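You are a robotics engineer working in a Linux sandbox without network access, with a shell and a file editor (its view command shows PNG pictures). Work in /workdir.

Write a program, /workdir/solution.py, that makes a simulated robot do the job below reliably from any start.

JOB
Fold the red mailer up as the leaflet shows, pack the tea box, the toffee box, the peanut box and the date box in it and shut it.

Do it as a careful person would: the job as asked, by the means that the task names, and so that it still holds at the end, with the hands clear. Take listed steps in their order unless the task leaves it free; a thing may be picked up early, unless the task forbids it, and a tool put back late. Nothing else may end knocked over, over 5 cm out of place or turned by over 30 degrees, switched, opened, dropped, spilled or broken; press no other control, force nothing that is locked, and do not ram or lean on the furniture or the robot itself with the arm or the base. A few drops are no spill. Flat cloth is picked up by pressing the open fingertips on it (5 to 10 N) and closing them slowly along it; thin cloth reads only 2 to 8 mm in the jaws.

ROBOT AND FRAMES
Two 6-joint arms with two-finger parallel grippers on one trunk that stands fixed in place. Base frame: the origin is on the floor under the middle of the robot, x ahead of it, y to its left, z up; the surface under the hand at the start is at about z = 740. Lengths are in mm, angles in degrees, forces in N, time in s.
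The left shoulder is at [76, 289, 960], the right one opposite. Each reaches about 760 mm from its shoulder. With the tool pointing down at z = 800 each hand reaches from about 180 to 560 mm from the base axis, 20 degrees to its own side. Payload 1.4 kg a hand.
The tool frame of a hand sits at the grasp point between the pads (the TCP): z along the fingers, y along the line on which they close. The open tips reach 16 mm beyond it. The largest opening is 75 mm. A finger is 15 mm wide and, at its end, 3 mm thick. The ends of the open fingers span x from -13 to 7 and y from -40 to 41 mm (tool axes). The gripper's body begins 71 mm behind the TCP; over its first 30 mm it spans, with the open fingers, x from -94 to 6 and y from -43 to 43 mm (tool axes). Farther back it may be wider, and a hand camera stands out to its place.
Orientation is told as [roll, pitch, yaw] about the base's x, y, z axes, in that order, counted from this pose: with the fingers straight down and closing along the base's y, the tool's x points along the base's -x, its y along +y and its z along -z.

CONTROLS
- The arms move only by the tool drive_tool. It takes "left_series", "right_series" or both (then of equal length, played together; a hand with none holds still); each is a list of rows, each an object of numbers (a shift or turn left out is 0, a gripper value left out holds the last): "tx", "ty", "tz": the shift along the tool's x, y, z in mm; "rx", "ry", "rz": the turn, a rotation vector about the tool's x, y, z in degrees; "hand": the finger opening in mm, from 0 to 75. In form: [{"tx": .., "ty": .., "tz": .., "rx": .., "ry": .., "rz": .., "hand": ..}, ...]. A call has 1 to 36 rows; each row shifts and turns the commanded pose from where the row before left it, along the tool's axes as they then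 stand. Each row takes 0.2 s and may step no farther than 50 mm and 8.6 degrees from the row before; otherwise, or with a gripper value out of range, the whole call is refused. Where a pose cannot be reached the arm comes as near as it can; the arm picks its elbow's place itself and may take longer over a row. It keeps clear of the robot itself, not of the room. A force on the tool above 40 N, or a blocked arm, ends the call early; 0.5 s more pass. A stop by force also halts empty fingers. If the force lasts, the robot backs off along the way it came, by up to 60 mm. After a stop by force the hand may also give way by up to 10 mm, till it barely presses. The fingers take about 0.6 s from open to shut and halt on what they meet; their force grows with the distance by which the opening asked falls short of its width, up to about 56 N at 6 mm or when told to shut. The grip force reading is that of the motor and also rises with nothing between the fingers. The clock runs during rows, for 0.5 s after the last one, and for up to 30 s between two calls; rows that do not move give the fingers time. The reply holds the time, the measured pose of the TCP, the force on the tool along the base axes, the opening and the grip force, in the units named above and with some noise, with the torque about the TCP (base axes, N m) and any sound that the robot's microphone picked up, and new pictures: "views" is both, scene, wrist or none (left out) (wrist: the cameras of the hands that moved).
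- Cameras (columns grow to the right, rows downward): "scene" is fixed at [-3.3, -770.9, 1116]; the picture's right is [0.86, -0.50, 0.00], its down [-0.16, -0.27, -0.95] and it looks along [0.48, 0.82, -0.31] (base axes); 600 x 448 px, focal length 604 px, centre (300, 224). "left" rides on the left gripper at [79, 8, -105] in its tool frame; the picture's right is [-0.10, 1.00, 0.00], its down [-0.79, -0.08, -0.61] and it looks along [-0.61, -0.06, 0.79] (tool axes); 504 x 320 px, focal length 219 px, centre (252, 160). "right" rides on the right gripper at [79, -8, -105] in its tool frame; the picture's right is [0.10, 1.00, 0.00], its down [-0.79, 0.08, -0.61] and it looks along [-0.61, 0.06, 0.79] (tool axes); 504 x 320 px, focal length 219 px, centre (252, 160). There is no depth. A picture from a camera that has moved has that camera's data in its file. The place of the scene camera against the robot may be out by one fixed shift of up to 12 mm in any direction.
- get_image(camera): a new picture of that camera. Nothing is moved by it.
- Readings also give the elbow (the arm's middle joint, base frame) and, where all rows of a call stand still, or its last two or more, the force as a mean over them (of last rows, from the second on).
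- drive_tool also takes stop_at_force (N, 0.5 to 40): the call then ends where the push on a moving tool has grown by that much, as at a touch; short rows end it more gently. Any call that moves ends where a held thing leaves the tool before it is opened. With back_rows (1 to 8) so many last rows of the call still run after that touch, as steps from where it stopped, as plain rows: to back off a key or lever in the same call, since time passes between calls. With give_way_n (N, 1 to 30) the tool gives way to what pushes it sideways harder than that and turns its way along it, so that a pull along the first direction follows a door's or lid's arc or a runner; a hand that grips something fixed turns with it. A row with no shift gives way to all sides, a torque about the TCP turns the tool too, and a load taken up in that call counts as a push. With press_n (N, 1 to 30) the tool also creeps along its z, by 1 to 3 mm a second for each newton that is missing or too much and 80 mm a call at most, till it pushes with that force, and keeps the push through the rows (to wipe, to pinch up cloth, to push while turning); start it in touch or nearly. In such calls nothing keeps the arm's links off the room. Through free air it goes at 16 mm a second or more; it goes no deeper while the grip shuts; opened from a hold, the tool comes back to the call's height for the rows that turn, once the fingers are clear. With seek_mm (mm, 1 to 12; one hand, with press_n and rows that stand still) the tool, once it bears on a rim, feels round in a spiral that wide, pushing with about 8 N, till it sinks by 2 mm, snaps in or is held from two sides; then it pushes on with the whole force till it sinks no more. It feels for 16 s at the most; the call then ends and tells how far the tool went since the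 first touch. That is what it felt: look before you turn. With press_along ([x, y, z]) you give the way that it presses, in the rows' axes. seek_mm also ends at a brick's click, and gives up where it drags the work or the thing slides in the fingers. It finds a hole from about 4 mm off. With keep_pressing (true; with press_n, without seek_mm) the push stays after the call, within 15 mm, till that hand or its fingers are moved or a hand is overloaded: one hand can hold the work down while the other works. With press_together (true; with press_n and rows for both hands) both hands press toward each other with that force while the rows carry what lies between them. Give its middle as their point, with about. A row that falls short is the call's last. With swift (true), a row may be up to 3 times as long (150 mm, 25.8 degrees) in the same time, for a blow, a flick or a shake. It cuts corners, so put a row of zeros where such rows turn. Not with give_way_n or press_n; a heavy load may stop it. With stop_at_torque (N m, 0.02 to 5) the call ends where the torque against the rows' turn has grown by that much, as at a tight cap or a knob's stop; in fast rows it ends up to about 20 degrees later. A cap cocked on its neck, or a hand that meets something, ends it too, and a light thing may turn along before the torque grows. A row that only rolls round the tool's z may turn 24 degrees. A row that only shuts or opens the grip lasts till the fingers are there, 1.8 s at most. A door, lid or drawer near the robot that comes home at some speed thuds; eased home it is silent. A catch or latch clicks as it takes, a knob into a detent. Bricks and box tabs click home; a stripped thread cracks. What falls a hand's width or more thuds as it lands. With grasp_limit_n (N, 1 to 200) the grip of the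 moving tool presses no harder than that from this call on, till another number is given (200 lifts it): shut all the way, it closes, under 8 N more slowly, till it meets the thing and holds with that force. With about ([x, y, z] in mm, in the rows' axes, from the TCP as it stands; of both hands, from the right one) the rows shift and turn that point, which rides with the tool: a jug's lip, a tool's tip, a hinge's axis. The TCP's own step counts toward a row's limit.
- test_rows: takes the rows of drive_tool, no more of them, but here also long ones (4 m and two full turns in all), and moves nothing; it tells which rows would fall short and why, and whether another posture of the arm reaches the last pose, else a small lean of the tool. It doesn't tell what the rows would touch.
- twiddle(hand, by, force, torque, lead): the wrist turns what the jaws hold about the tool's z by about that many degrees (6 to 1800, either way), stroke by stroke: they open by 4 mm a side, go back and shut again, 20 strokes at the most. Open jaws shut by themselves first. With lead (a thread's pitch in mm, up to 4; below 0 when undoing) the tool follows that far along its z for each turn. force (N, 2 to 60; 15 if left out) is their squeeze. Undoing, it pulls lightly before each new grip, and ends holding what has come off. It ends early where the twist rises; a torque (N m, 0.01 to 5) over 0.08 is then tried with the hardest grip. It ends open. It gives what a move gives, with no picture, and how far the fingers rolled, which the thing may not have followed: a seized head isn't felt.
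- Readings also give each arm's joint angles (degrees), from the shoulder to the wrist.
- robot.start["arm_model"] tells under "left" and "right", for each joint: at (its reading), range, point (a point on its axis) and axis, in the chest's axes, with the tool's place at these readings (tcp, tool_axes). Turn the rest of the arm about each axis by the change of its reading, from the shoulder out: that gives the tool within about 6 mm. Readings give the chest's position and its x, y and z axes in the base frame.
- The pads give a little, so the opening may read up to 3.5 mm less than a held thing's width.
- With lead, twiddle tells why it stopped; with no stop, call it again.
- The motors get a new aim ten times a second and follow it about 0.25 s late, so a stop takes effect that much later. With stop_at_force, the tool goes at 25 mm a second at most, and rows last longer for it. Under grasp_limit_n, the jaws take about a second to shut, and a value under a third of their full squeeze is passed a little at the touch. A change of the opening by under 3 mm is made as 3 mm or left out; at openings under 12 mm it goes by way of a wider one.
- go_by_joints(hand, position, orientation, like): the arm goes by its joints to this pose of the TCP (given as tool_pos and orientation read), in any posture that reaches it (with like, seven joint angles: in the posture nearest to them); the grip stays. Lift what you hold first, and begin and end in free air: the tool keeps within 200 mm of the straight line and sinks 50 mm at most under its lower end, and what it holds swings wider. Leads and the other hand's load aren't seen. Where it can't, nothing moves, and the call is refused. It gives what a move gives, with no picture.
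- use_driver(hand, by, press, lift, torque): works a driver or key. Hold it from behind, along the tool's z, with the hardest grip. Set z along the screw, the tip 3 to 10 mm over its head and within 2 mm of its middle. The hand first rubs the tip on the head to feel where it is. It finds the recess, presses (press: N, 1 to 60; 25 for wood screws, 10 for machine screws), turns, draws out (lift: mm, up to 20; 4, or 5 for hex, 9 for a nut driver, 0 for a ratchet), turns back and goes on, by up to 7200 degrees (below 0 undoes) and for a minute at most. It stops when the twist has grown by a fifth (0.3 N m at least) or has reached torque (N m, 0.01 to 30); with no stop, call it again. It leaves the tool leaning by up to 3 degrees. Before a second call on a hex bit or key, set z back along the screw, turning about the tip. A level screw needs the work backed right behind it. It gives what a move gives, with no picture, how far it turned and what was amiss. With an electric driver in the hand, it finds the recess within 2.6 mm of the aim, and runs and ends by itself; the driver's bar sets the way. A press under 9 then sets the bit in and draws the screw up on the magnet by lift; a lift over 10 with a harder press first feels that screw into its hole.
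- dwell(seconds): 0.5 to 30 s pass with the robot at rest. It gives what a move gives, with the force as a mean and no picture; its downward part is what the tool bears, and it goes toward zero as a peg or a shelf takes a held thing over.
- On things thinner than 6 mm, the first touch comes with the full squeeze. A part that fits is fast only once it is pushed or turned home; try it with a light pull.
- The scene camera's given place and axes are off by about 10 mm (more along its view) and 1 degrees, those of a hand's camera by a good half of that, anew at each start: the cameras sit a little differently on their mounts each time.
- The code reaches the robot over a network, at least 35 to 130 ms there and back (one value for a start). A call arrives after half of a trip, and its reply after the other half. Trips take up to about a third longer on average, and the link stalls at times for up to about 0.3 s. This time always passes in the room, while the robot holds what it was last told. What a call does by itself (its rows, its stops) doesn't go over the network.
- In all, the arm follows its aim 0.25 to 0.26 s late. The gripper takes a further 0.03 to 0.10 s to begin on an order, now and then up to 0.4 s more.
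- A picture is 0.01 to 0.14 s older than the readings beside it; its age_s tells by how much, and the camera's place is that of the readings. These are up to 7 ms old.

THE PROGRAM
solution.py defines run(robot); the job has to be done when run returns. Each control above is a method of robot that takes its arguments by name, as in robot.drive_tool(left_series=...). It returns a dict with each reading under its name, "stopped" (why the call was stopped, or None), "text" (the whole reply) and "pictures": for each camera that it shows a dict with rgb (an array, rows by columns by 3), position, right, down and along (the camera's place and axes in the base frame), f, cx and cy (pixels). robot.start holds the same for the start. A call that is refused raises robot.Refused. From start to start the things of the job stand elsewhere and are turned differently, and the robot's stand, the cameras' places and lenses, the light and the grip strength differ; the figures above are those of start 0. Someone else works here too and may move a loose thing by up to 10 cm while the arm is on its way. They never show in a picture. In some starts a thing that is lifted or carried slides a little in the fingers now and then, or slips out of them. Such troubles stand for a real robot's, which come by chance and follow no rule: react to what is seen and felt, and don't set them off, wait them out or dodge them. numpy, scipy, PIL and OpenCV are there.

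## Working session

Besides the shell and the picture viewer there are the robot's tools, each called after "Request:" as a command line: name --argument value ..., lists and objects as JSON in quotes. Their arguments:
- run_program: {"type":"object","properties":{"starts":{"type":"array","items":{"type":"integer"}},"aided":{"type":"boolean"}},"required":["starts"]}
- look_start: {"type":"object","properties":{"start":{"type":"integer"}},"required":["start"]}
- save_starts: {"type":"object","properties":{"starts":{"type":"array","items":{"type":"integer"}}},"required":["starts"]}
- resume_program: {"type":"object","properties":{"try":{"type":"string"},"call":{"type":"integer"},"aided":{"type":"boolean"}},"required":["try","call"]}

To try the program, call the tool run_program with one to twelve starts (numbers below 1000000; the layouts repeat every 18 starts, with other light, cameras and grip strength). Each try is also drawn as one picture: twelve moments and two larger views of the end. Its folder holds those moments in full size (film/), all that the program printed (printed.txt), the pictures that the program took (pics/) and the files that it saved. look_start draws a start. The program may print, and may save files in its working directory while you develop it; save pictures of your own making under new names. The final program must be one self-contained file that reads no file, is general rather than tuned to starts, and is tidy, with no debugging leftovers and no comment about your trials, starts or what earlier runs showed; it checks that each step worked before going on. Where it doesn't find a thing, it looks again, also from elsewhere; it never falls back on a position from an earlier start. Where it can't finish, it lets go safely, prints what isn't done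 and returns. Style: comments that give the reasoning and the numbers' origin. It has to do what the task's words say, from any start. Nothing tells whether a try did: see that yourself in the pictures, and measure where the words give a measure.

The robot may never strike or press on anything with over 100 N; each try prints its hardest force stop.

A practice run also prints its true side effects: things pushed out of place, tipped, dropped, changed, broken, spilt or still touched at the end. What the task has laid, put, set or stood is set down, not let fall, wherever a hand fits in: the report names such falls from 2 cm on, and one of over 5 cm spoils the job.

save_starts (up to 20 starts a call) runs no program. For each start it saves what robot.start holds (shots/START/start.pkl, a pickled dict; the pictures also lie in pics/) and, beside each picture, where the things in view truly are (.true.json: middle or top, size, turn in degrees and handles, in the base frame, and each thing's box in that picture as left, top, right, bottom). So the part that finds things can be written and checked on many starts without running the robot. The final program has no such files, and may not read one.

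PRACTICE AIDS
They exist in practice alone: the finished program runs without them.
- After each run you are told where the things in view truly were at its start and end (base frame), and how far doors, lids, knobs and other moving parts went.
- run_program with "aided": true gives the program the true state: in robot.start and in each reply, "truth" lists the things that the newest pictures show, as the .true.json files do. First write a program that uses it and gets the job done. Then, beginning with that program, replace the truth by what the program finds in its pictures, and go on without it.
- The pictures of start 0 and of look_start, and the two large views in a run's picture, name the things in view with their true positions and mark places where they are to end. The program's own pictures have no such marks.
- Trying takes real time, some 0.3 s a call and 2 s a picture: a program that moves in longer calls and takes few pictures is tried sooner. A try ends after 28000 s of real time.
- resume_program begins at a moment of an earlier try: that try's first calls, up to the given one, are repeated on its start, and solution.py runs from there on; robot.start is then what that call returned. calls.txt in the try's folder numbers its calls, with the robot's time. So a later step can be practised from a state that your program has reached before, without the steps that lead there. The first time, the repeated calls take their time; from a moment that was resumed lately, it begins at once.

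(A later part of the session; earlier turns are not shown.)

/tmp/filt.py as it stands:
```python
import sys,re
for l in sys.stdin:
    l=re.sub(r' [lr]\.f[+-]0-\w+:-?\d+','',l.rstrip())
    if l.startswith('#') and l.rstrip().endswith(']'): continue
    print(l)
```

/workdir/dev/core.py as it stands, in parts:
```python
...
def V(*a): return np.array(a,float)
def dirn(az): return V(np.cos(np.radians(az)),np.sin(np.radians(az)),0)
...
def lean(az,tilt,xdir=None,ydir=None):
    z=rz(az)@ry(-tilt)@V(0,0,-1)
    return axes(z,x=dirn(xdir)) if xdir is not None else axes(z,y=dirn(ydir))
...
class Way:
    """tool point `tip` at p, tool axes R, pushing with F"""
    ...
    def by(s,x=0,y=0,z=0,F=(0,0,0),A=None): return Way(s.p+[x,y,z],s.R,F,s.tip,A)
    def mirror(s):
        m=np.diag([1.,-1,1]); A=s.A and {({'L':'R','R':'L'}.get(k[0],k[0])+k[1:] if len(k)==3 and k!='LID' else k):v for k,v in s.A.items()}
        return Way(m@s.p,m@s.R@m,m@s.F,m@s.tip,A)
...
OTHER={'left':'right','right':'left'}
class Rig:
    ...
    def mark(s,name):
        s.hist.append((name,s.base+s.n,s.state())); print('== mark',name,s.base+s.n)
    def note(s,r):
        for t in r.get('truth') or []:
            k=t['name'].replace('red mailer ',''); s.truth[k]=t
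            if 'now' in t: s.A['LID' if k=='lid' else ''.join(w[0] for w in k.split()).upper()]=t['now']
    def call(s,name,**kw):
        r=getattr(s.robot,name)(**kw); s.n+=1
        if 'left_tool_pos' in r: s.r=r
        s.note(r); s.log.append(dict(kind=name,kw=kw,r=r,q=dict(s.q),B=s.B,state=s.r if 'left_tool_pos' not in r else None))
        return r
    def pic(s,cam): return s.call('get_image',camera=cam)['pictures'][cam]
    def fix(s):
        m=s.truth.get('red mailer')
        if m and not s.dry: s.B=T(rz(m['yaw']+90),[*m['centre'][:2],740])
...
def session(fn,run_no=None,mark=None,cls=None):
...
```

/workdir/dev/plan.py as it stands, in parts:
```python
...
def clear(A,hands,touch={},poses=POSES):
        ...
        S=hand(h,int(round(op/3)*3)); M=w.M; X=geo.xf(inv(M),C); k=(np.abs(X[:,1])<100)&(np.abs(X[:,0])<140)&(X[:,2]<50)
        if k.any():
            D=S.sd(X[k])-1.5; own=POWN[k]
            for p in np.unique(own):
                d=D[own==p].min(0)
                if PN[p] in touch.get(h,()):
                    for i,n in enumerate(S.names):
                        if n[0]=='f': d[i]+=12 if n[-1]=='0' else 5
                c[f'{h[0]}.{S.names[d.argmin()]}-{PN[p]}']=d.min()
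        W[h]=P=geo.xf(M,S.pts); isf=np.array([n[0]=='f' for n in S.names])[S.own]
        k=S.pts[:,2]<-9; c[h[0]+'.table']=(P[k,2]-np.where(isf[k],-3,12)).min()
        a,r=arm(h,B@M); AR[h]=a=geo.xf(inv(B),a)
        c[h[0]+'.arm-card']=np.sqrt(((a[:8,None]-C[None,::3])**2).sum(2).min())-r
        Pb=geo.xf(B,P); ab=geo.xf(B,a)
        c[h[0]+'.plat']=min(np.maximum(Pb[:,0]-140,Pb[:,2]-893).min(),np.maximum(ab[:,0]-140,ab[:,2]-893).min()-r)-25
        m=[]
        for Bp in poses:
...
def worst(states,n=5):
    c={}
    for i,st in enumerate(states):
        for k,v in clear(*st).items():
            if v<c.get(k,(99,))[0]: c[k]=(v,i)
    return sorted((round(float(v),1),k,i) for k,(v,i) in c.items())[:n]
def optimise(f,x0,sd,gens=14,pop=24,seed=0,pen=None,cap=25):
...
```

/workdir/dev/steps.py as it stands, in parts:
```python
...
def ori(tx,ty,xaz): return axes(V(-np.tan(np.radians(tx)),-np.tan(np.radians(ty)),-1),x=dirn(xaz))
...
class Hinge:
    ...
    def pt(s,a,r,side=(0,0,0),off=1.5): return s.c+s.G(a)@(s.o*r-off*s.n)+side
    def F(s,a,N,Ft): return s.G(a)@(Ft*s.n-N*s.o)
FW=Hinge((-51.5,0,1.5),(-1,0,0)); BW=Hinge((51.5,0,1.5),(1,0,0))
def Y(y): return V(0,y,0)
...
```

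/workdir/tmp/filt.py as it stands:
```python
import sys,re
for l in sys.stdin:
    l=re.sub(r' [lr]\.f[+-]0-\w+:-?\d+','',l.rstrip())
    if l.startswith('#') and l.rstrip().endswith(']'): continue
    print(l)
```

```bash
cd /workdir; ./o
```

```text
4 hold l [-12.7  12.4  -0.4] F [  0.2  -0.2 -21.3] op0 [411, 7, 741] -90.0  
5 touch r [-122.1  -14.2   -4.2] F [ 0.6  0.6 -1.7] op30 [411, 7, 741] -90.0  
6 slide r [-110.4  -17.2   -4.5] F [ 2.7  0.6 -3.6] op29 [411, 7, 741] -90.0  
8 up r [-97.4 -17.4  31.2] F [ 7.3 -1.3  1.3] op30 [411, 7, 741] -90.0  FW=34
9 set r [-122.3  -15.4   20.7] F [ 0.6 -0.2  0.6] op30 [411, 7, 741] -90.0  FW=15
12 hold l [ 7.1 38.7 -1.3] F [ -0.1  -0.3 -21.6] op0 [411, 7, 741] -90.0  FW=7
13 under r [-105.4  -11.6    0.5] F [ 4.5  0.6 -1.9] op30 [412, 7, 741] -90.0  FW=11
14 40 r [-97.4 -11.7  21. ] F [ 5.7 -0.2  0.2] op30 [412, 7, 741] -90.0  FW=30
15 70 r [-75.6 -12.   43.1] F [ 5.2 -1.1 -0.7] op30 [412, 7, 741] -90.0  FW=60
16 100 r [-49.7 -19.4  46.2] F [ 3.9 -2.9  0. ] op30 [412, 7, 741] -90.0  FW=89
17 130 r [-28.4 -28.7  36. ] F [ 3.1 -2.3 -2.2] op30 [412, 7, 741] -90.0  FW=121
18 down r [-18.3 -30.   28.7] F [ 5.2 -1.8 -5.4] op30 [412, 7, 741] -90.0  FW=136 LFE=-3 RFE=-3
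19 held r [-18.3 -30.   28.8] F [ 5.2 -1.8 -5.5] op30 [412, 7, 741] -90.0  LFE=-4 RFE=-4
21 free r [-69.1 -41.   92.5] F [-0.2 -0.2  0.2] op30 [412, 7, 741] -90.0  FW=80 LFE=-1 RFE=-1
22 free l [16.8 66.9 52.7] F [ 0.1 -0.3 -0.3] op0 [412, 7, 742] -90.0  FW=80
== mark front 22
25 hold l [ 0.7 23.7 -1.6] F [  0.3   0.1 -21.9] op0 [412, 7, 741] -90.0  
26 touch r [ 201.8 -108.3   -3.6] F [ 0.3  0.2 -0.6] op49 [412, 7, 741] -90.0  
27 slide r [ 194.9 -106.5   -4.3] F [-2.4  1.3 -3.6] op50 [412, 7, 741] -90.0  
29 first r [ 169.2 -104.6   73. ] F [-5.3  3.  -0.3] op50 [412, 7, 741] -90.0  BW=23 LID=13
30 set r [ 202.6 -107.9   32.1] F [-0.4 -0.4  1.2] op50 [412, 7, 741] -90.0  BW=5 LID=-0
31 again r [ 193.  -101.7    3. ] F [-3.1  2.9 -1.6] op50 [412, 7, 741] -90.0  
32 35 r [ 172.  -103.3   69.1] F [-4.6  1.7 -0.8] op50 [412, 7, 741] -90.0  BW=25 LID=11
33 60 r [ 129.2 -104.6  113.2] F [-3.2  0.7 -1.1] op50 [411, 7, 741] -90.0  BW=51
34 97 r [  44.4 -104.   125.2] F [-2.9 -0.3 -0.3] op50 [411, 7, 741] -90.0  BW=90 LID=6 TF=-3
36 free r [ 148.  -165.   109.8] F [-0.1 -0.   0.2] op50 [411, 7, 741] -90.0  BW=46 LID=1
37 free l [-1.7 80.  93.7] F [ 0.5 -0.1 -1.2] op0 [412, 7, 741] -90.0  BW=46 LID=1
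== mark backlift 37
== mark end 37
```

```bash
cd /workdir; cat > tmp/s2.py <<'EOF'
import sys,time; sys.path.insert(0,'/workdir/dev')
from plan import *
from steps import Hinge,BW,FW,Y,Z
def bw2(hx,hy,tx,ty,xa,px,py,pa,px2,py2,pa2,r,y):
    H=Way((hx,hy,3),ori(tx,ty,xa),F=(3,0,-22)); S=[]
    for a,t in ((46,0),(90,.5),(136,1)):
        p=BW.pt(a,r,Y(y),4) if t else BW.pt(a,147,Y(y))+V(3,0,-20)
        S.append(({'BW':a,'FW':80,'LID':8*t},{'left':(H,0),'right':(Way(p if t<1 else BW.pt(a+8,r,Y(y),4),ori(px+t*(px2-px),py+t*(py2-py),pa+t*(pa2-pa))),0)},{'left':('LOW','LWT','LIW'),'right':('RLW','LID')}))
    return S
def ear(front):
  def f(hx,hy,tx,ty,xa,px,py,pa,px1,py1,pa1,px2,py2,pa2,z,r):
    H=Way((hx,hy,3),ori(tx,ty,xa),F=(0,0,-18)); S=[]; W=FW if front else BW; k='RFE' if front else 'RBE'; n=V(1 if front else -1,0,0)
    E=Hinge(W.pt(83,z,Y(-90),0),Y(-1),n)
    for a,o in ((-10,(px,py,pa)),(30,((px+px1)/2,(py+py1)/2,(pa+pa1)/2)),(70,(px1,py1,pa1)),(105,((px2+px1)/2,(py2+py1)/2,(pa2+pa1)/2)),(140,(px2,py2,pa2))):
        S.append(({'BW':82,'FW':82,k:max(a,0),**({} if front else {'RFE':80})},{'left':(H,0),'right':(Way(E.pt(a,r,off=5),ori(*o)),0)},{'left':('base','LOW'),'right':(k,)}))
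    return S
  return f
if __name__=='__main__':
  optimise(bw2,dict(hx=20,hy=150,tx=0,ty=35,xa=170,px=0,py=-45,pa=-90,px2=10,py2=-30,pa2=-90,r=112,y=-100),dict(hx=10,hy=5,tx=10,ty=8,xa=30,px=6,py=5,pa=10,px2=8,py2=8,pa2=20,r=6,y=4),pen=lambda hy,hx,r,y,**k:max(0,hy-152)+max(0,abs(hx)-35)+max(0,-y-105)+max(0,y+92))
  for front in (1,0):
    for pa in (-90,-180):
      optimise(ear(front),dict(hx=0,hy=40,tx=-10,ty=30,xa=120,px=0,py=-35,pa=pa,px1=0,py1=-25,pa1=pa,px2=0,py2=-10,pa2=pa,z=25,r=36),dict(hx=10,hy=15,tx=8,ty=8,xa=25,px=10,py=10,pa=20,px1=10,py1=10,pa1=20,px2=10,py2=10,pa2=25,z=4),gens=16,pen=lambda hy,hx,z,**k:max(0,hy-75)+max(0,abs(hx)-35)+max(0,z-32))
EOF
python3 tmp/s2.py
```

```text
{'hx': 2, 'hy': 140, 'tx': -4, 'ty': 28, 'xa': 220, 'px': -7, 'py': -38, 'pa': -78, 'px2': 10, 'py2': -24, 'pa2': -156, 'r': 132, 'y': -104} [(5.7, 'r.f+1-RLW', 0), (11.3, 'r.f-0-RLW', 2), (12.7, 'r.f+0-RLW', 1), (14.2, 'l.f+0-LOW', 0), (14.3, 'l.f+0-LWT', 0)]
{'hx': -26, 'hy': 71, 'tx': -16, 'ty': 48, 'xa': 182, 'px': -2, 'py': -36, 'pa': -89, 'px1': 10, 'py1': -41, 'pa1': -93, 'px2': 5, 'py2': -38, 'pa2': -81, 'z': 29, 'r': 36} [(6.2, 'l.f+4-LBE', 0), (6.6, 'l.body-LLW', 0), (7.6, 'r.f-0-RFE', 1), (9.2, 'r.f+1-RFE', 4), (9.3, 'l.f+2-LFE', 0)]
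{'hx': -4, 'hy': 43, 'tx': -9, 'ty': 37, 'xa': 116, 'px': 2, 'py': -30, 'pa': -191, 'px1': 0, 'py1': -29, 'pa1': -224, 'px2': -7, 'py2': -10, 'pa2': -230, 'z': 20, 'r': 36} [(1.1, 'l.body-LID', 0), (3.4, 'r.body-RLW', 4), (4.0, 'r.f+1-RFE', 0), (5.9, 'l.body-FW', 0), (6.2, 'r.f-1-RFE', 4)]
{'hx': -19, 'hy': 49, 'tx': -14, 'ty': 37, 'xa': 116, 'px': -20, 'py': -43, 'pa': -93, 'px1': -4, 'py1': -47, 'pa1': -79, 'px2': -26, 'py2': -34, 'pa2': -41, 'z': 30, 'r': 36} [(-0.8, 'r.body-RLW', 0), (0.5, 'l.body-FW', 0), (3.0, 'l.f-4-LFE', 0), (4.2, 'r.f+3-FW', 4), (7.1, 'r.j6', 4)]
{'hx': -16, 'hy': 45, 'tx': -16, 'ty': 26, 'xa': 127, 'px': -14, 'py': -44, 'pa': -209, 'px1': 11, 'py1': -44, 'pa1': -207, 'px2': -24, 'py2': -34, 'pa2': -242, 'z': 24, 'r': 36} [(-1.1, 'r.body-RLW', 3), (3.7, 'l.f-3-FW', 0), (7.3, 'r.f+1-RBE', 0), (8.2, 'r.f-3-RFE', 4), (9.3, 'l.body-LID', 0)]
```

```bash
cd /workdir; cat > tmp/s3.py <<'EOF'
import sys,time; sys.path.insert(0,'/workdir/dev')
from plan import *
from steps import Hinge,BW,FW,Y,Z
def ear(front):
  def f(px,py,pa,px1,py1,pa1,px2,py2,pa2,z,r):
    S=[]; W=FW if front else BW; k='RFE' if front else 'RBE'; n=V(1 if front else -1,0,0)
    E=Hinge(W.pt(82,z,Y(-90),0),Y(-1),n); O=np.array([(px,py,pa),(px1,py1,pa1),(px2,py2,pa2)])
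    for a in (-12,0,35,70,105,140):
        o=[np.interp(a,[0,70,140],c) for c in O.T]
        S.append(({'BW':82,'FW':82,k:max(a,0),**({'RBE':80} if front else {})},{'right':(Way(E.pt(a,r,off=6),ori(*o)),0)},{'right':(k,)}))
    return S
  return f
for front,pa in ((1,-90),(0,-90),(0,-150),(0,-225),(0,-250)):
      optimise(ear(front),dict(px=-5,py=-38,pa=pa,px1=-5,py1=-35,pa1=pa,px2=-10,py2=-30,pa2=pa,z=25,r=34),dict(px=10,py=8,pa=20,px1=10,py1=8,pa1=20,px2=10,py2=10,pa2=20,z=4),gens=22,pop=32,pen=lambda z,pa,pa1,pa2,**k:max(0,z-32)+(abs(pa-pa1)+abs(pa1-pa2))*.02)
EOF
python3 tmp/s3.py
```

```text
{'px': -32, 'py': -40, 'pa': -96, 'px1': -14, 'py1': -47, 'pa1': -96, 'px2': 8, 'py2': -44, 'pa2': -92, 'z': 32, 'r': 34} [(13.0, 'r.f+1-RFE', 4), (13.3, 'r.f-0-RFE', 2), (17.3, 'r.f+0-FW', 5), (18.6, 'r.f-0-ROW', 2), (18.7, 'r.f+0-base', 4)]
{'px': -39, 'py': -56, 'pa': -78, 'px1': -20, 'py1': -47, 'pa1': -76, 'px2': -22, 'py2': -14, 'pa2': -79, 'z': 30, 'r': 34} [(7.5, 'r.f-0-RBE', 2), (7.9, 'r.f+0-RBE', 0), (17.2, 'r.f+0-ROW', 3), (17.7, 'r.body-LID', 5), (18.0, 'r.body-RFE', 4)]
{'px': 0, 'py': -60, 'pa': -165, 'px1': -44, 'py1': -52, 'pa1': -179, 'px2': -50, 'py2': -9, 'pa2': -171, 'z': 32, 'r': 34} [(9.7, 'r.f+0-RBE', 1), (12.6, 'r.f+1-RBE', 0), (16.2, 'r.f+4-RLW', 4), (17.2, 'r.table', 5), (17.4, 'r.f-0-ROW', 4)]
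{'px': 5, 'py': -49, 'pa': -184, 'px1': -29, 'py1': -52, 'pa1': -219, 'px2': -48, 'py2': -56, 'pa2': -211, 'z': 32, 'r': 34} [(10.7, 'r.f+0-RBE', 1), (12.6, 'r.body-RLW', 5), (12.9, 'r.f+1-RBE', 0), (17.4, 'r.f+0-BW', 5), (19.6, 'r.table', 3)]
{'px': 3, 'py': -44, 'pa': -215, 'px1': -31, 'py1': -33, 'pa1': -221, 'px2': -35, 'py2': -38, 'pa2': -248, 'z': 32, 'r': 34} [(9.3, 'r.f-0-RBE', 1), (11.7, 'r.body-RLW', 5), (12.4, 'r.body-RFE', 5), (12.7, 'r.f+1-RBE', 0), (14.7, 'r.f+0-RBE', 5)]
```

```bash
cd /workdir; cat >> dev/steps.py <<'EOF'
class Side:
    """plans are written for the right hand working on the right side; s=-1 mirrors them"""
    def __init__(s,b,h): s.b=b; s.h=h; s.o=OTHER[h]; s.m=(lambda w:w) if h=='right' else (lambda w:w.mirror()); s.P='R' if h=='right' else 'L'
    def move(s,work=None,hold=None,grip=None,hgrip=None,**kw):
        for h,w in ((s.h,work),(s.o,hold)):
            if w is not None: kw[h]=[s.m(x) for x in w] if isinstance(w,list) else s.m(w)
        return s.b.move(grip={h:g for h,g in ((s.h,grip),(s.o,hgrip)) if g is not None},**kw)
    def st(s,*a): s.b.st(s.h,*a)
    def now(s): return s.m(s.b.now(s.h))
    def press(s,w,N=22,op=0,via=(),**kw):
        s.move(hold=[*via,w.by(z=40,A={}),w.by(z=10,A={})],hgrip=op,**kw)
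        s.move(hold=[w.by(z=-4),w.by(z=-2,F=(0,0,-N))],mm=10); s.b.st(s.o,'hold')
        return lambda x=0,y=0: w.by(z=-2,F=(x,y,-N))
    def release(s,w,*up): s.move(hold=[w.by(z=-2),w.by(z=5)]+[w.by(*u,A={}) for u in up],mm=25)
FAR=Way((0,146,3),lean(-90,32,xdir=90),tip=(7,0,16))
def back_crease(b,d,a0):
    S=Side(b,'right'); O=lambda t: ori(-5+15*t,-40+12*t,-82-40*t)
    at=lambda a,Ft=2,r=122: Way(d+BW.pt(a,r,Y(-102),4),O(np.clip((a-60)/80,0,1)),BW.F(a,0,Ft),A={'BW':min(a,136)})
    def edge(a,N=3): return Way(d+BW.pt(a,148,Y(-102))+V(2,0,-20),O(np.clip((a-60)/80,0,1)),BW.F(a,N,1.5),A={'BW':a})
    s=edge(a0)
    push=S.press(FAR,op=70,via=[FAR.by(0,0,100)],work=[s.by(18,-30,25,A={}),s.by(18,A={})],grip=0)
    S.move([s.by(F=(-2,0,0)),edge(60),edge(72,2)],mm=14); S.st('edge')
    for seg in ((90,105),(120,135),(146,)):
        S.move([at(a,2 if a<140 else 3.5) for a in seg],mm=14); S.st(seg[-1])
    b.call('dwell',seconds=7); S.st('held'); b.pic('scene')
    w=at(72,0); S.move([at(125,1),at(100,1),w,w.by(0,-70,20,A={})],mm=25); S.st('free','BW','LID'); b.fix()
def ear(S,front,d=0):
    W=FW if front else BW; k=('RFE' if front else 'RBE'); b=S.b
    E=Hinge(W.pt(82,28,Y(-90),0),Y(-1),V(1 if front else -1,0,0))
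    O=np.array([(-15,-40,-92),(-8,-44,-92),(5,-42,-92)] if front else [(-35,-52,-80),(-20,-45,-78),(-20,-18,-80)])
    at=lambda a,Ft=2,r=34: Way(d+E.pt(a,r,off=5),ori(*[np.interp(a,[0,70,140],c) for c in O.T]),E.F(a,0,Ft),A={k:np.clip(a,0,140)})
    s=at(-15,0)
    S.move([s.by(0,-45,30,A={}),s.by(0,-25,0,A={}),s],grip=0)
    for seg in ((0,20,40),(60,80),(100,120),(135,150)):
        S.move([at(a,2 if a<140 else 3) for a in seg],mm=8); S.st(seg[-1])
    b.call('dwell',seconds=7); S.st('held')
    w=at(65,0); S.move([at(120,1),at(95,0),w,w.by(0,-40,30,A={})],mm=25); S.st('free')
EOF
cat > solution.py <<'EOF'
import sys; sys.path.insert(0,'/workdir/dev')
from steps import *
def f(b):
    d=V(0,0,-3)
    back_crease(b,d,46); b.mark('back')
    if b.dry: b.A['BW']=82
    S=Side(b,'right'); ear(S,0,d)
    if b.dry: b.A['RBE']=80
    ear(S,1,d); b.pic('scene'); b.pic('right'); b.mark('ears')
run=session(f,29,'backlift')
EOF
./dry | python3 tmp/filt.py
```

```text
# {'BW': 90} [  55.5 -102.   120.5] l.f+1-LBE:5 l.f+4-LLW:-7
# {'BW': 105} [  23.8 -102.   117.4] l.f+1-LBE:-2 l.body-LLW:-26
# {'BW': 120} [  -6.  -102.   106.2] l.body-LLW:-14
# {'BW': 135} [ -31.9 -102.    87.6] l.f-3-LLW:-16
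# {'BW': 136} [ -47.4 -102.    70. ] l.f-3-LLW:-15
# {'BW': 125} [ -15.2 -102.   100.7] l.body-LLW:-9
# {'BW': 100} [  34.3 -102.   119.3] l.f+1-LBE:-2 l.body-LLW:-19
dry time 57
```

```bash
cd /workdir; cat > tmp/s3.py <<'EOF'
import sys,time; sys.path.insert(0,'/workdir/dev')
from plan import *
def f(y,az,t):
    H=Way((0,y,3),lean(az,t,xdir=az),F=(2,0,-22),tip=(2,0,16))
    return [({'BW':a,'FW':82,'LID':5},{'left':(H,60)},{'left':('LOW','LWT','LIW')}) for a in (46,80,100,120,136)]
for az in (-100,-110,-120,-130,-140):
  for t in (20,30): print(az,t,worst(f(135,az,t),4))
EOF
python3 tmp/s3.py
```

```text
-100 20 [(-3.8, 'l.f-0-LBE', 4), (-0.0, 'l.f-1-LBE', 2), (7.0, 'l.cam-TF', 3), (8.4, 'l.stalk-LLW', 2)]
-100 30 [(-3.7, 'l.f-0-LBE', 4), (3.3, 'l.f-1-LBE', 2), (10.5, 'l.table', 0), (11.3, 'l.f+0-LOW', 0)]
-110 20 [(-4.6, 'l.f-1-LBE', 3), (-3.6, 'l.f-0-LBE', 4), (8.0, 'l.stalk-LLW', 2), (8.8, 'l.cam-TF', 3)]
-110 30 [(-3.7, 'l.f-0-LBE', 4), (-3.7, 'l.f-1-LBE', 3), (8.8, 'l.f-2-LBE', 1), (10.5, 'l.table', 0)]
-120 20 [(-5.4, 'l.f-1-LBE', 2), (-4.5, 'l.f-0-LBE', 4), (3.7, 'l.f-2-LBE', 1), (6.8, 'l.stalk-LLW', 2)]
-120 30 [(-5.2, 'l.f-1-LBE', 2), (-4.5, 'l.f-0-LBE', 4), (3.1, 'l.f-2-LBE', 1), (9.7, 'l.f+0-LWT', 0)]
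-130 20 [(-7.0, 'l.f-1-LBE', 2), (-4.8, 'l.f-0-LBE', 4), (-2.9, 'l.f-2-LBE', 1), (5.1, 'l.stalk-LLW', 2)]
-130 30 [(-7.0, 'l.f-1-LBE', 2), (-4.7, 'l.f-0-LBE', 4), (-3.9, 'l.f-2-LBE', 1), (8.0, 'l.stalk-LLW', 2)]
-140 20 [(-7.1, 'l.f-2-LBE', 1), (-3.7, 'l.f-1-LBE', 3), (-2.9, 'l.f-0-LBE', 4), (0.2, 'l.body-LLW', 1)]
-140 30 [(-7.0, 'l.f-1-LBE', 1), (-5.5, 'l.f-2-LBE', 2), (-3.9, 'l.j4', 0), (-2.9, 'l.f-0-LBE', 4)]
```

```bash
cd /workdir; sed -i 's/^FAR=.*/FAR=Way((-8,154,3),lean(-103,28,xdir=-103))/; s/op=70,via/op=60,via/' dev/steps.py; ./dry | python3 tmp/filt.py
```

```text
dry time 60
```

Request:
resume_program --try "029_start17" --call 37 --aided true

```text
start 17: the program ran to its end; ended at 151 s after 25 calls; force stops 0; side effects: favour left roll is still touched; favour left inner is still touched; picture: runs/030_start17/film.png
truly, at the start (base frame, mm): red mailer middle [432.0, 25.0, 741.0], turned -90.0 degrees; tea box middle [442.0, 459.0, 749.0], turned -10.0 degrees; red mailer inside top [436.0, 25.0, 743.0], turned -90.0 degrees; toffee box middle [561.0, 333.0, 749.0], turned 17.0 degrees; peanut box middle [483.0, -364.0, 749.0], turned -113.0 degrees; date box middle [665.0, -302.0, 749.0], turned 169.0 degrees; red mailer left front ear middle [352.0, 137.0, 741.0], turned to -0.0 degrees (shut 90.0, open 0.0); red mailer front wall middle [351.0, 25.0, 741.0], turned to 0.0 degrees (shut 90.0, open 0.0); red mailer left outer wall middle [433.0, 149.0, 741.0], turned to -0.0 degrees (shut 90.0, open 0.0); red mailer left wall top middle [433.0, 182.0, 741.0], turned to -0.0 degrees (shut 90.0, open 0.0); red mailer left inner wall middle [433.0, 215.0, 741.0], turned to -0.0 degrees (shut 90.0, open 0.0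); red mailer left back ear middle [513.0, 137.0, 741.0], turned to 0.0 degrees (shut 90.0, open 0.0); red mailer right front ear middle [351.0, -88.0, 741.0], turned to -0.0 degrees (shut 90.0, open 0.0); red mailer back wall middle [514.0, 24.0, 741.0], turned to -0.0 degrees (shut 90.0, open 0.0); red mailer right outer wall middle [432.0, -99.0, 741.0], turned to -0.0 degrees (shut 90.0, open 0.0); red mailer left lid wing middle [595.0, 128.0, 741.0], turned to 0.0 degrees (shut 90.0, open 0.0)
truly, at the end (base frame, mm): red mailer middle [416.0, 6.0, 742.0], turned -89.0 degrees; tea box middle [442.0, 459.0, 749.0], turned -10.0 degrees; red mailer inside top [420.0, 7.0, 743.0], turned -89.0 degrees; toffee box middle [561.0, 333.0, 749.0], turned 17.0 degrees; peanut box middle [483.0, -364.0, 749.0], turned -113.0 degrees; date box middle [665.0, -302.0, 749.0], turned 169.0 degrees; red mailer left wall top middle [413.0, 164.0, 741.0], turned to 0.2 degrees (shut 90.0, open 0.0); red mailer left inner wall middle [412.0, 197.0, 741.0], turned to -0.1 degrees (shut 90.0, open 0.0); red mailer left outer wall middle [414.0, 130.0, 742.0], turned to -0.1 degrees (shut 90.0, open 0.0); red mailer right front ear middle [362.0, -107.0, 770.0], turned to 0.4 degrees (shut 90.0, open 0.0); red mailer left front ear middle [357.0, 118.0, 770.0], turned to -1.1 degrees (shut 90.0, open 0.0); red mailer right wall top middle [419.0, -151.0, 742.0], turned to 0.6 degrees (shut 90.0, open 0.0); red mailer right outer wall middle [419.0, -117.0, 742.0], turned to 0.0 degrees (shut 90.0, open 0.0); red mailer right inner wall middle [420.0, -184.0, 742.0], turned to 0.1 degrees (shut 90.0, open 0.0); red mailer left back ear middle [478.0, 120.0, 768.0], turned to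 -1.0 degrees (shut 90.0, open 0.0); red mailer right back ear middle [462.0, -82.0, 777.0], turned to 91.4 degrees (shut 90.0, open 0.0)
truly, parts that move: red mailer left front ear turns from 90 (shut) to 0 (open) degrees: -0 at the start, -3.7 to -0 on the way, -1.1 at the end; red mailer front wall turns from 90 (shut) to 0 (open) degrees: 0 at the start, 0 to 136.5 on the way, 102.2 at the end; red mailer left outer wall turns from 90 (shut) to 0 (open) degrees: -0 at the start, -0.3 to 0.4 on the way, -0.1 at the end; red mailer left wall top turns from 90 (shut) to 0 (open) degrees: -0 at the start, -0 to 0.2 on the way, 0.2 at the end; red mailer left inner wall turns from 90 (shut) to 0 (open) degrees: -0 at the start, -0.1 to 0.1 on the way, -0.1 at the end; red mailer left back ear turns from 90 (shut) to 0 (open) degrees: 0 at the start, -6.7 to 0 on the way, -1 at the end; red mailer right front ear turns from 90 (shut) to 0 (open) degrees: -0 at the start, -3.7 to 14.6 on the way, 0.4 at the end; red mailer back wall turns from 90 (shut) to 0 (open) degrees: -0 at the start, -0.1 to 90.3 on the way, 64.5 at the end
```

```bash
cd /workdir; ./o; ./p 3
```

```text
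39 hold l [-10.  156.    0.4] F [  0.3  -0.1 -21.3] op60 [412, 6, 742] -90.0  BW=46 FW=80 LFE=-1 LID=1 RFE=-1 RLW=1 TF=-1
40 edge r [  92.  -104.1  114.7] F [-0.9  0.6 -2.2] op0 [412, 6, 742] -90.0  LID=3
41 105 r [  16.3 -105.   113.3] F [-1.2  0.1  1. ] op0 [412, 6, 742] -90.0  LID=5 RLW=8
42 135 r [ -36.7 -104.7   85. ] F [-0.9  0.1 -0.1] op0 [412, 6, 742] -90.0  RLW=7
43 146 r [ -48.8 -104.5   67.4] F [-2.   0.2 -2.3] op0 [412, 6, 742] -90.0  LBE=-3 RBE=-3 RLW=14
44 held r [ -49.5 -104.8   67.5] F [-1.9  0.2 -2.4] op0 [412, 6, 742] -90.0  LBE=-7 RBE=-7 RLW=11
46 free r [  92.3 -173.   134.1] F [ 0.1  0.3 -0.5] op0 [412, 6, 742] -90.0  BW=46 LBE=-1 LID=5 RBE=-1
== mark back 46
48 40 r [  50.  -136.4   31.9] F [ 0.6  7.2 -5.3] op0 [412, 6, 741] -90.0  RBE=24
49 80 r [ 21.6 -94.4  33.4] F [ 0.   1.1 -0.2] op0 [413, 7, 742] -90.0  RBE=92
50 120 r [ 29.  -69.1  33.4] F [ 0.8  0.7 -0.6] op0 [413, 7, 742] -90.0  BW=71 RBE=126
51 150 r [ 50.6 -51.1  40.3] F [ 0.7  0.2 -0.3] op0 [413, 7, 742] -90.0  BW=64 LID=1 RBE=154
52 held r [ 50.8 -51.1  40.4] F [ 0.7  0.3 -0.3] op0 [413, 7, 742] -90.0  
53 free r [  26.5 -148.9   58. ] F [-0.  -0.1  0.4] op0 [413, 7, 742] -90.0  RBE=92
55 40 r [ -37.8 -118.6   27.9] F [ 1.6  1.3 -0.5] op0 [413, 7, 742] -90.0  RFE=15
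56 80 r [ -43.5 -100.1   22.8] F [ 3.2  2.3 -1.4] op0 [413, 7, 742] -90.0  RFE=10
57 120 r [-43.5 -77.3  24.7] F [ 1.4  1.7 -0.8] op0 [413, 7, 742] -90.0  FW=110 RFE=7 ROW=-1
58 150 r [-59.8 -60.6  25.8] F [ 0.5  0.4 -0.3] op0 [413, 7, 742] -90.0  FW=102 RFE=3 ROW=0
59 held r [-59.8 -60.7  25.7] F [ 0.6  0.5 -0.2] op0 [413, 7, 742] -90.0  
60 free r [ -26.8 -149.3   58.2] F [ 0.6  0.9 -1.8] op0 [416, 6, 742] -89.0  RFE=0
== mark ears 62
== mark end 62
```

View /workdir/tmp/m.png

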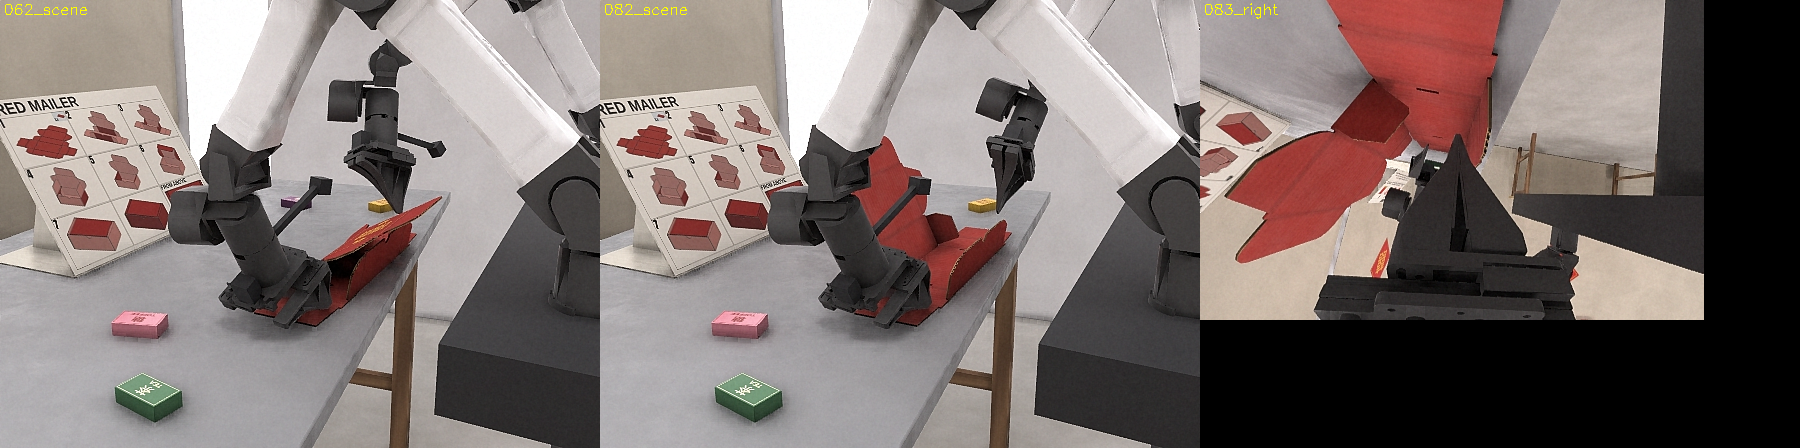

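```bash
cd /workdir; python3 - <<'EOF'
s=open('dev/core.py').read()
old="    def call(s,name,**kw):"
new='''        T_={t['name'].replace('red mailer ',''):t for t in r.get('truth') or []}; m=T_.get('red mailer')
        if m:
            ex=dirn(m['yaw']+90); c=np.array(m['centre'])
            for key,name,sg,kids in (('BW','back wall',1,('lid','left back ear','right back ear')),('FW','front wall',-1,('left front ear','right front ear'))):
                P=[np.array(T_[k]['pivot'])-c for k in kids if k in T_]
                if name not in T_ and P: p=np.mean(P,0); s.A[key]=np.degrees(np.arctan2(p[2],sg*(p@ex)-51.5))
    def call(s,name,**kw):'''
s=s.replace(old,new); open('dev/core.py','w').write(s)
EOF
cat > tmp/t1.py <<'EOF'
import sys; sys.path.insert(0,'/workdir/dev')
from core import *
L=pickle.load(open('runs/030_start17/log.pkl','rb'))
b=Rig.__new__(Rig); b.A={}; b.truth={}
for i,e in enumerate(L[:18]):
    b.note(e['r']); print(37+i,e['kind'],{k:round(float(b.A.get(k,0))) for k in ('BW','LID','RBE','FW')})
EOF
python3 tmp/t1.py
```

```text
37 start {'BW': 46, 'LID': 0, 'RBE': 0, 'FW': 80}
38 drive_tool {'BW': 47, 'LID': 1, 'RBE': 0, 'FW': 80}
39 drive_tool {'BW': 46, 'LID': 1, 'RBE': 0, 'FW': 80}
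40 drive_tool {'BW': 75, 'LID': 3, 'RBE': 0, 'FW': 80}
41 drive_tool {'BW': 106, 'LID': 5, 'RBE': 0, 'FW': 80}
42 drive_tool {'BW': 135, 'LID': 5, 'RBE': 0, 'FW': 80}
43 drive_tool {'BW': 138, 'LID': 5, 'RBE': -3, 'FW': 80}
44 dwell {'BW': 140, 'LID': 5, 'RBE': -7, 'FW': 79}
45 get_image {'BW': 140, 'LID': 5, 'RBE': -7, 'FW': 79}
46 drive_tool {'BW': 81, 'LID': 5, 'RBE': -1, 'FW': 80}
47 drive_tool {'BW': 81, 'LID': 5, 'RBE': -11, 'FW': 80}
48 drive_tool {'BW': 77, 'LID': 5, 'RBE': 24, 'FW': 80}
49 drive_tool {'BW': 71, 'LID': 5, 'RBE': 92, 'FW': 81}
50 drive_tool {'BW': 71, 'LID': 5, 'RBE': 126, 'FW': 81}
51 drive_tool {'BW': 64, 'LID': 1, 'RBE': 154, 'FW': 81}
52 dwell {'BW': 64, 'LID': 1, 'RBE': 155, 'FW': 81}
53 drive_tool {'BW': 64, 'LID': 1, 'RBE': 92, 'FW': 81}
54 drive_tool {'BW': 64, 'LID': 1, 'RBE': 92, 'FW': 81}
```

```bash
cd /workdir; cat > solution.py <<'EOF'
import sys; sys.path.insert(0,'/workdir/dev')
from steps import *
def f(b):
    d=V(0,0,-3); S=Side(b,'right'); b.fix(); b.A['BW']=64
    R=ori(0,-38,-90)
    at=lambda a,Ft=1,r=122: Way(d+BW.pt(a,r,Y(-102),4),R,BW.F(a,0,Ft),A={'BW':max(a,64)})
    s=at(52,0,125)
    S.move([s.by(0,-70,20,A={}),s.by(0,-40,0,A={}),s])
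    for top,t in ((85,1),(100,1),(100,7)):
        S.move([at(70),at(top)],mm=14); b.call('dwell',seconds=t); S.st(top,'BW')
        S.move([at(70,0),s],mm=20); S.st('off','BW')
    S.move([s.by(0,-70,20),Way((-20,-130,110),R)])
    at=lambda a,off,Ft=0: Way(d+FW.pt(a,50,Y(-70),off),ori(0,-30,-90),FW.F(a,0,Ft),A={})
    S.move([at(105,-4).by(z=35),at(105,-4)])
    for a,t in ((72,1),(60,1)):
        S.move(at(a,-4,-.5),mm=8); b.call('dwell',seconds=t); S.st(a,'FW')
        S.move(at(100,-4),mm=8); S.st('off','FW')
    S.move([at(100,-4).by(z=35),at(45,4).by(z=35),at(45,4)])
    for a,t in ((85,1),(100,1),(120,1)):
        S.move([at(70,4),at(a,4,1)],mm=8); b.call('dwell',seconds=t); S.st(a,'FW')
        S.move([at(70,4),at(50,4)],mm=8); S.st('off','FW')
run=session(f,30,'ears')
EOF
./dry | python3 tmp/filt.py
```

```text
# {} [-89.7 -70.   31. ] r.f-1-FW:1 r.f-1-RFE:1
# {} [-86.7 -70.   34.2] r.f-1-FW:-1 r.f-1-RFE:-0
# {} [-86.7 -70.   34.2] r.f-1-FW:-1 r.f-1-RFE:-0
# {} [-86.7 -70.   34.2] r.f-1-FW:-1 r.f-1-RFE:-0
dry time 52
```

Request:
resume_program --try "030_start17" --call 62 --aided true

```text
start 17: the program ran to its end; ended at 207 s after 28 calls; force stops 0; side effects: favour left roll is still touched; favour left inner is still touched; picture: runs/031_start17/film.png
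truly, at the start (base frame, mm): red mailer middle [432.0, 25.0, 741.0], turned -90.0 degrees; tea box middle [442.0, 459.0, 749.0], turned -10.0 degrees; red mailer inside top [436.0, 25.0, 743.0], turned -90.0 degrees; toffee box middle [561.0, 333.0, 749.0], turned 17.0 degrees; peanut box middle [483.0, -364.0, 749.0], turned -113.0 degrees; date box middle [665.0, -302.0, 749.0], turned 169.0 degrees; red mailer left front ear middle [352.0, 137.0, 741.0], turned to -0.0 degrees (shut 90.0, open 0.0); red mailer front wall middle [351.0, 25.0, 741.0], turned to 0.0 degrees (shut 90.0, open 0.0); red mailer left outer wall middle [433.0, 149.0, 741.0], turned to -0.0 degrees (shut 90.0, open 0.0); red mailer left wall top middle [433.0, 182.0, 741.0], turned to -0.0 degrees (shut 90.0, open 0.0); red mailer left inner wall middle [433.0, 215.0, 741.0], turned to -0.0 degrees (shut 90.0, open 0.0); red mailer left back ear middle [513.0, 137.0, 741.0], turned to 0.0 degrees (shut 90.0, open 0.0); red mailer right front ear middle [351.0, -88.0, 741.0], turned to -0.0 degrees (shut 90.0, open 0.0); red mailer back wall middle [514.0, 24.0, 741.0], turned to -0.0 degrees (shut 90.0, open 0.0); red mailer right outer wall middle [432.0, -99.0, 741.0], turned to -0.0 degrees (shut 90.0, open 0.0); red mailer left lid wing middle [595.0, 128.0, 741.0], turned to 0.0 degrees (shut 90.0, open 0.0)
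truly, at the end (base frame, mm): red mailer middle [415.0, 6.0, 742.0], turned -89.0 degrees; tea box middle [442.0, 459.0, 749.0], turned -10.0 degrees; red mailer inside top [419.0, 6.0, 743.0], turned -89.0 degrees; toffee box middle [561.0, 333.0, 749.0], turned 17.0 degrees; peanut box middle [483.0, -364.0, 749.0], turned -113.0 degrees; red mailer left wall top middle [413.0, 164.0, 741.0], turned to -0.1 degrees (shut 90.0, open 0.0); red mailer left inner wall middle [412.0, 197.0, 741.0], turned to 0.1 degrees (shut 90.0, open 0.0); red mailer left outer wall middle [413.0, 130.0, 741.0], turned to -0.0 degrees (shut 90.0, open 0.0); red mailer right front ear middle [360.0, -107.0, 770.0], turned to 0.4 degrees (shut 90.0, open 0.0); red mailer left front ear middle [357.0, 118.0, 770.0], turned to -1.1 degrees (shut 90.0, open 0.0); red mailer left back ear middle [470.0, 120.0, 770.0], turned to -1.0 degrees (shut 90.0, open 0.0); red mailer front wall middle [358.0, 5.0, 771.0], turned to 80.2 degrees (shut 90.0, open 0.0); red mailer right outer wall middle [417.0, -118.0, 742.0], turned to -0.0 degrees (shut 90.0, open 0.0); red mailer right back ear middle [450.0, -83.0, 774.0], turned to 91.4 degrees (shut 90.0, open 0.0); red mailer left lid wing middle [482.0, 111.0, 851.0], turned to 0.0 degrees (shut 90.0, open 0.0); red mailer right inner wall middle [418.0, -185.0, 742.0], turned to 0.1 degrees (shut 90.0, open 0.0)
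truly, parts that move: red mailer left front ear turns from 90 (shut) to 0 (open) degrees: -0 at the start, -1.1 to -0 on the way, -1.1 at the end; red mailer front wall turns from 90 (shut) to 0 (open) degrees: 0 at the start, 0 to 110.3 on the way, 80.2 at the end; red mailer left outer wall turns from 90 (shut) to 0 (open) degrees: -0 at the start, -0.3 to 0.4 on the way, -0 at the end; red mailer left wall top turns from 90 (shut) to 0 (open) degrees: -0 at the start, -0.1 to 0.2 on the way, -0.1 at the end; red mailer left inner wall turns from 90 (shut) to 0 (open) degrees: -0 at the start, -0.1 to 0.1 on the way, 0.1 at the end; red mailer left back ear turns from 90 (shut) to 0 (open) degrees: 0 at the start, -6.7 to 0 on the way, -1 at the end; red mailer right front ear turns from 90 (shut) to 0 (open) degrees: -0 at the start, -1.1 to 14.6 on the way, 0.4 at the end; red mailer back wall turns from 90 (shut) to 0 (open) degrees: -0 at the start, -0 to 80.5 on the way, 80.5 at the end
```

```bash
cd /workdir; ./o
```

```text
65 85 r [  58.9 -102.8  118.1] F [-0.5 -0.1 -0.2] op0 [416, 6, 742] -89.0  BW=90 FW=79 LBE=-1 LFE=-1 LID=1 RBE=91 RLW=1 TF=-1
66 off r [ 130.7 -102.4   95. ] F [-0.6 -0.5  1.2] op0 [416, 6, 742] -89.0  BW=80
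68 100 r [  38.7 -103.1  119.8] F [-1.5  0.4 -0.7] op0 [415, 6, 742] -89.0  BW=93 FW=81 LID=7 RLW=7
69 off r [ 131.7 -101.8   95.3] F [ 0.5  0.3 -0.5] op0 [415, 6, 742] -89.0  BW=80 LID=1 RLW=2
71 100 r [  38.9 -103.2  120.2] F [-1.8  0.1 -0.3] op0 [415, 6, 742] -89.0 1 BW=93 LID=7 RLW=7
72 off r [ 131.3 -101.8   95.3] F [-0.4 -0.4  0.7] op0 [415, 6, 742] -89.0  BW=80 LID=1 RLW=2
76 72 r [-65.1 -70.7  48.5] F [-0.2  0.2 -0.5] op0 [415, 6, 742] -89.0  FW=70
77 off r [-39.6 -70.1  47.7] F [ 0.2  0.2 -0.7] op0 [415, 6, 742] -89.0  FW=70
79 60 r [-71.7 -70.5  44.9] F [-0.7  0.1 -0.5] op0 [415, 6, 742] -89.0  FW=61
80 off r [-39.1 -70.7  47.7] F [ 0.1  0.3 -1. ] op0 [415, 6, 742] -89.0  FW=64
83 85 r [-58.  -71.1  48.5] F [0.7 0.2 0.4] op0 [415, 6, 742] -89.0  FW=89
84 off r [-88.1 -70.1  35.2] F [ 0.3  0.2 -0.9] op0 [415, 6, 742] -89.0  FW=80
86 100 r [-47.7 -70.6  48.2] F [ 1.2  0.3 -1.1] op0 [415, 6, 742] -89.0  FW=99
87 off r [-87.6 -71.5  35.2] F [ 0.1  0.4 -0.9] op0 [415, 6, 742] -89.0  FW=80
89 120 r [-38.2 -71.3  42.7] F [ 1.8  0.1 -1. ] op0 [415, 6, 742] -89.0  FW=110
90 off r [-86.9 -71.   34.3] F [ 0.2  0.6 -1.7] op0 [415, 6, 742] -89.0  FW=80
== mark end 90
```

```bash
cd /workdir; cat > tmp/s3.py <<'EOF'
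import sys,time; sys.path.insert(0,'/workdir/dev')
from plan import *
from steps import Hinge,BW,FW,Y,Z
def ear(front):
  def f(px,py,pa,px1,py1,pa1,px2,py2,pa2,z,r,a0):
    S=[]; W=FW if front else BW; k='RFE' if front else 'RBE'; n=V(1 if front else -1,0,0)
    E=Hinge(W.pt(82,z-1.5,Y(-90),0),Y(-1),n); O=np.array([(px,py,pa),(px1,py1,pa1),(px2,py2,pa2)])
    A={'BW':80,'FW':80,**({'RBE':90} if front else {})}
    S.append(({**A,'FW' if front else 'BW':70},{'right':(Way(E.pt(0,r,off=a0),ori(*O[0])),0)},{}))
    for a in (0,35,70,110,150):
        o=[np.interp(a,[0,70,150],c) for c in O.T]
        S.append(({**A,k:a},{'right':(Way(E.pt(a,r,off=np.interp(a,[0,70],[5,7])),ori(*o)),0)},{'right':(k,)}))
    return S
  return f
for front,pa in ((1,-90),(0,-90),(0,-130),(0,-170),(0,-225)):
      optimise(ear(front),dict(px=-5,py=-38,pa=pa,px1=-5,py1=-35,pa1=pa,px2=-10,py2=-30,pa2=pa,z=12,r=34,a0=18),dict(px=10,py=8,pa=20,px1=10,py1=8,pa1=20,px2=10,py2=10,pa2=20),gens=22,pop=32,pen=lambda z,pa,pa1,pa2,**k:(abs(pa-pa1)+abs(pa1-pa2))*.02)
EOF
python3 tmp/s3.py
```

```text
{'px': -26, 'py': -25, 'pa': -78, 'px1': -7, 'py1': -46, 'pa1': -75, 'px2': 13, 'py2': -41, 'pa2': -84, 'z': 12, 'r': 34, 'a0': 18} [(4.2, 'r.f+0-base', 4), (5.3, 'r.f+0-ROW', 4), (6.3, 'r.f-1-RFE', 1), (9.1, 'r.f+1-RFE', 4), (12.4, 'r.body-RBE', 5)]
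{'px': -31, 'py': -17, 'pa': -88, 'px1': -25, 'py1': -46, 'pa1': -84, 'px2': -17, 'py2': -13, 'pa2': -91, 'z': 12, 'r': 34, 'a0': 18} [(-2.0, 'r.f-1-RBE', 0), (4.5, 'r.f+0-ROW', 4), (4.5, 'r.f+0-base', 4), (9.8, 'r.body-RLW', 1), (11.0, 'r.f-1-BW', 0)]
{'px': 2, 'py': -55, 'pa': -168, 'px1': -41, 'py1': -45, 'pa1': -169, 'px2': -24, 'py2': -19, 'pa2': -100, 'z': 12, 'r': 34, 'a0': 18} [(2.2, 'r.f+0-RBE', 0), (4.0, 'r.f-0-ROW', 4), (4.5, 'r.f+0-base', 4), (6.4, 'r.table', 3), (6.9, 'r.f-3-TF', 4)]
{'px': 2, 'py': -47, 'pa': -192, 'px1': -46, 'py1': -41, 'pa1': -198, 'px2': -46, 'py2': -39, 'pa2': -196, 'z': 12, 'r': 34, 'a0': 18} [(1.9, 'r.f+1-RBE', 0), (4.0, 'r.f-0-base', 5), (6.2, 'r.f-0-ROW', 1), (6.7, 'r.f+4-RLW', 5), (7.2, 'r.f+0-ROW', 3)]
{'px': 1, 'py': -39, 'pa': -211, 'px1': -15, 'py1': -28, 'pa1': -227, 'px2': -34, 'py2': -38, 'pa2': -227, 'z': 12, 'r': 34, 'a0': 18} [(2.5, 'r.f+1-RBE', 1), (5.5, 'r.body-RLW', 5), (5.7, 'r.f-0-base', 4), (6.1, 'r.f-0-ROW', 4), (9.6, 'r.table', 0)]
```

```bash
cd /workdir; sed -i '/^for front,pa/,$d' tmp/s3.py; cat >> tmp/s3.py <<'EOF'
for front,pa in ((1,-90),(1,-60),(0,-195),(0,-215)):
      optimise(ear(front),dict(px=-10 if front else 5,py=-42,pa=pa,px1=-8 if front else -35,py1=-40,pa1=pa,px2=8 if front else -40,py2=-38,pa2=pa,z=13,r=35,a0=24),dict(px=8,py=6,pa=10,px1=8,py1=6,pa1=10,px2=8,py2=8,pa2=10),gens=22,pop=32,pen=lambda z,pa,pa1,pa2,px,px1,**k:(abs(pa-pa1)+abs(pa1-pa2)+abs(px-px1))*.02)
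EOF
sed -i "s/c\[f'{h\[0\]}.{S.names\[d.argmin()\]}-{PN\[p\]}'\]=d.min()/c[f'{h[0]}.{S.names[d.argmin()]}-{PN[p]}']=d.min()+(10 if PN[p] in ('base','ROW','LOW') and PN[p] not in touch.get(h,()) and A.get(PN[p],0)==0 else 0)/" dev/plan.py; python3 tmp/s3.py
```

```text
{'px': -28, 'py': -33, 'pa': -85, 'px1': -13, 'py1': -47, 'pa1': -74, 'px2': 12, 'py2': -42, 'pa2': -80, 'z': 13, 'r': 35, 'a0': 24} [(7.8, 'r.f-1-RFE', 1), (9.0, 'r.f+1-RFE', 4), (13.7, 'r.body-RBE', 5), (14.5, 'r.plat', 0), (14.7, 'r.f+0-base', 4)]
{'px': -26, 'py': -31, 'pa': -82, 'px1': -9, 'py1': -46, 'pa1': -74, 'px2': 13, 'py2': -43, 'pa2': -80, 'z': 13, 'r': 35, 'a0': 24} [(7.0, 'r.f-1-RFE', 1), (9.9, 'r.f+1-RFE', 4), (13.3, 'r.body-RBE', 5), (13.5, 'r.table', 5), (14.8, 'r.f+0-base', 4)]
{'px': 2, 'py': -43, 'pa': -192, 'px1': -26, 'py1': -39, 'pa1': -201, 'px2': -45, 'py2': -47, 'pa2': -214, 'z': 13, 'r': 35, 'a0': 24} [(5.6, 'r.f+1-RBE', 1), (9.1, 'r.table', 5), (9.7, 'r.body-RLW', 5), (11.1, 'r.body-RFE', 5), (14.8, 'r.f+0-RBE', 4)]
{'px': -1, 'py': -44, 'pa': -204, 'px1': -14, 'py1': -33, 'pa1': -214, 'px2': -43, 'py2': -47, 'pa2': -216, 'z': 13, 'r': 35, 'a0': 24} [(5.8, 'r.f+1-RBE', 1), (7.4, 'r.f+0-RBE', 0), (9.0, 'r.table', 0), (9.1, 'r.body-RLW', 5), (12.8, 'r.body-RFE', 5)]
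```

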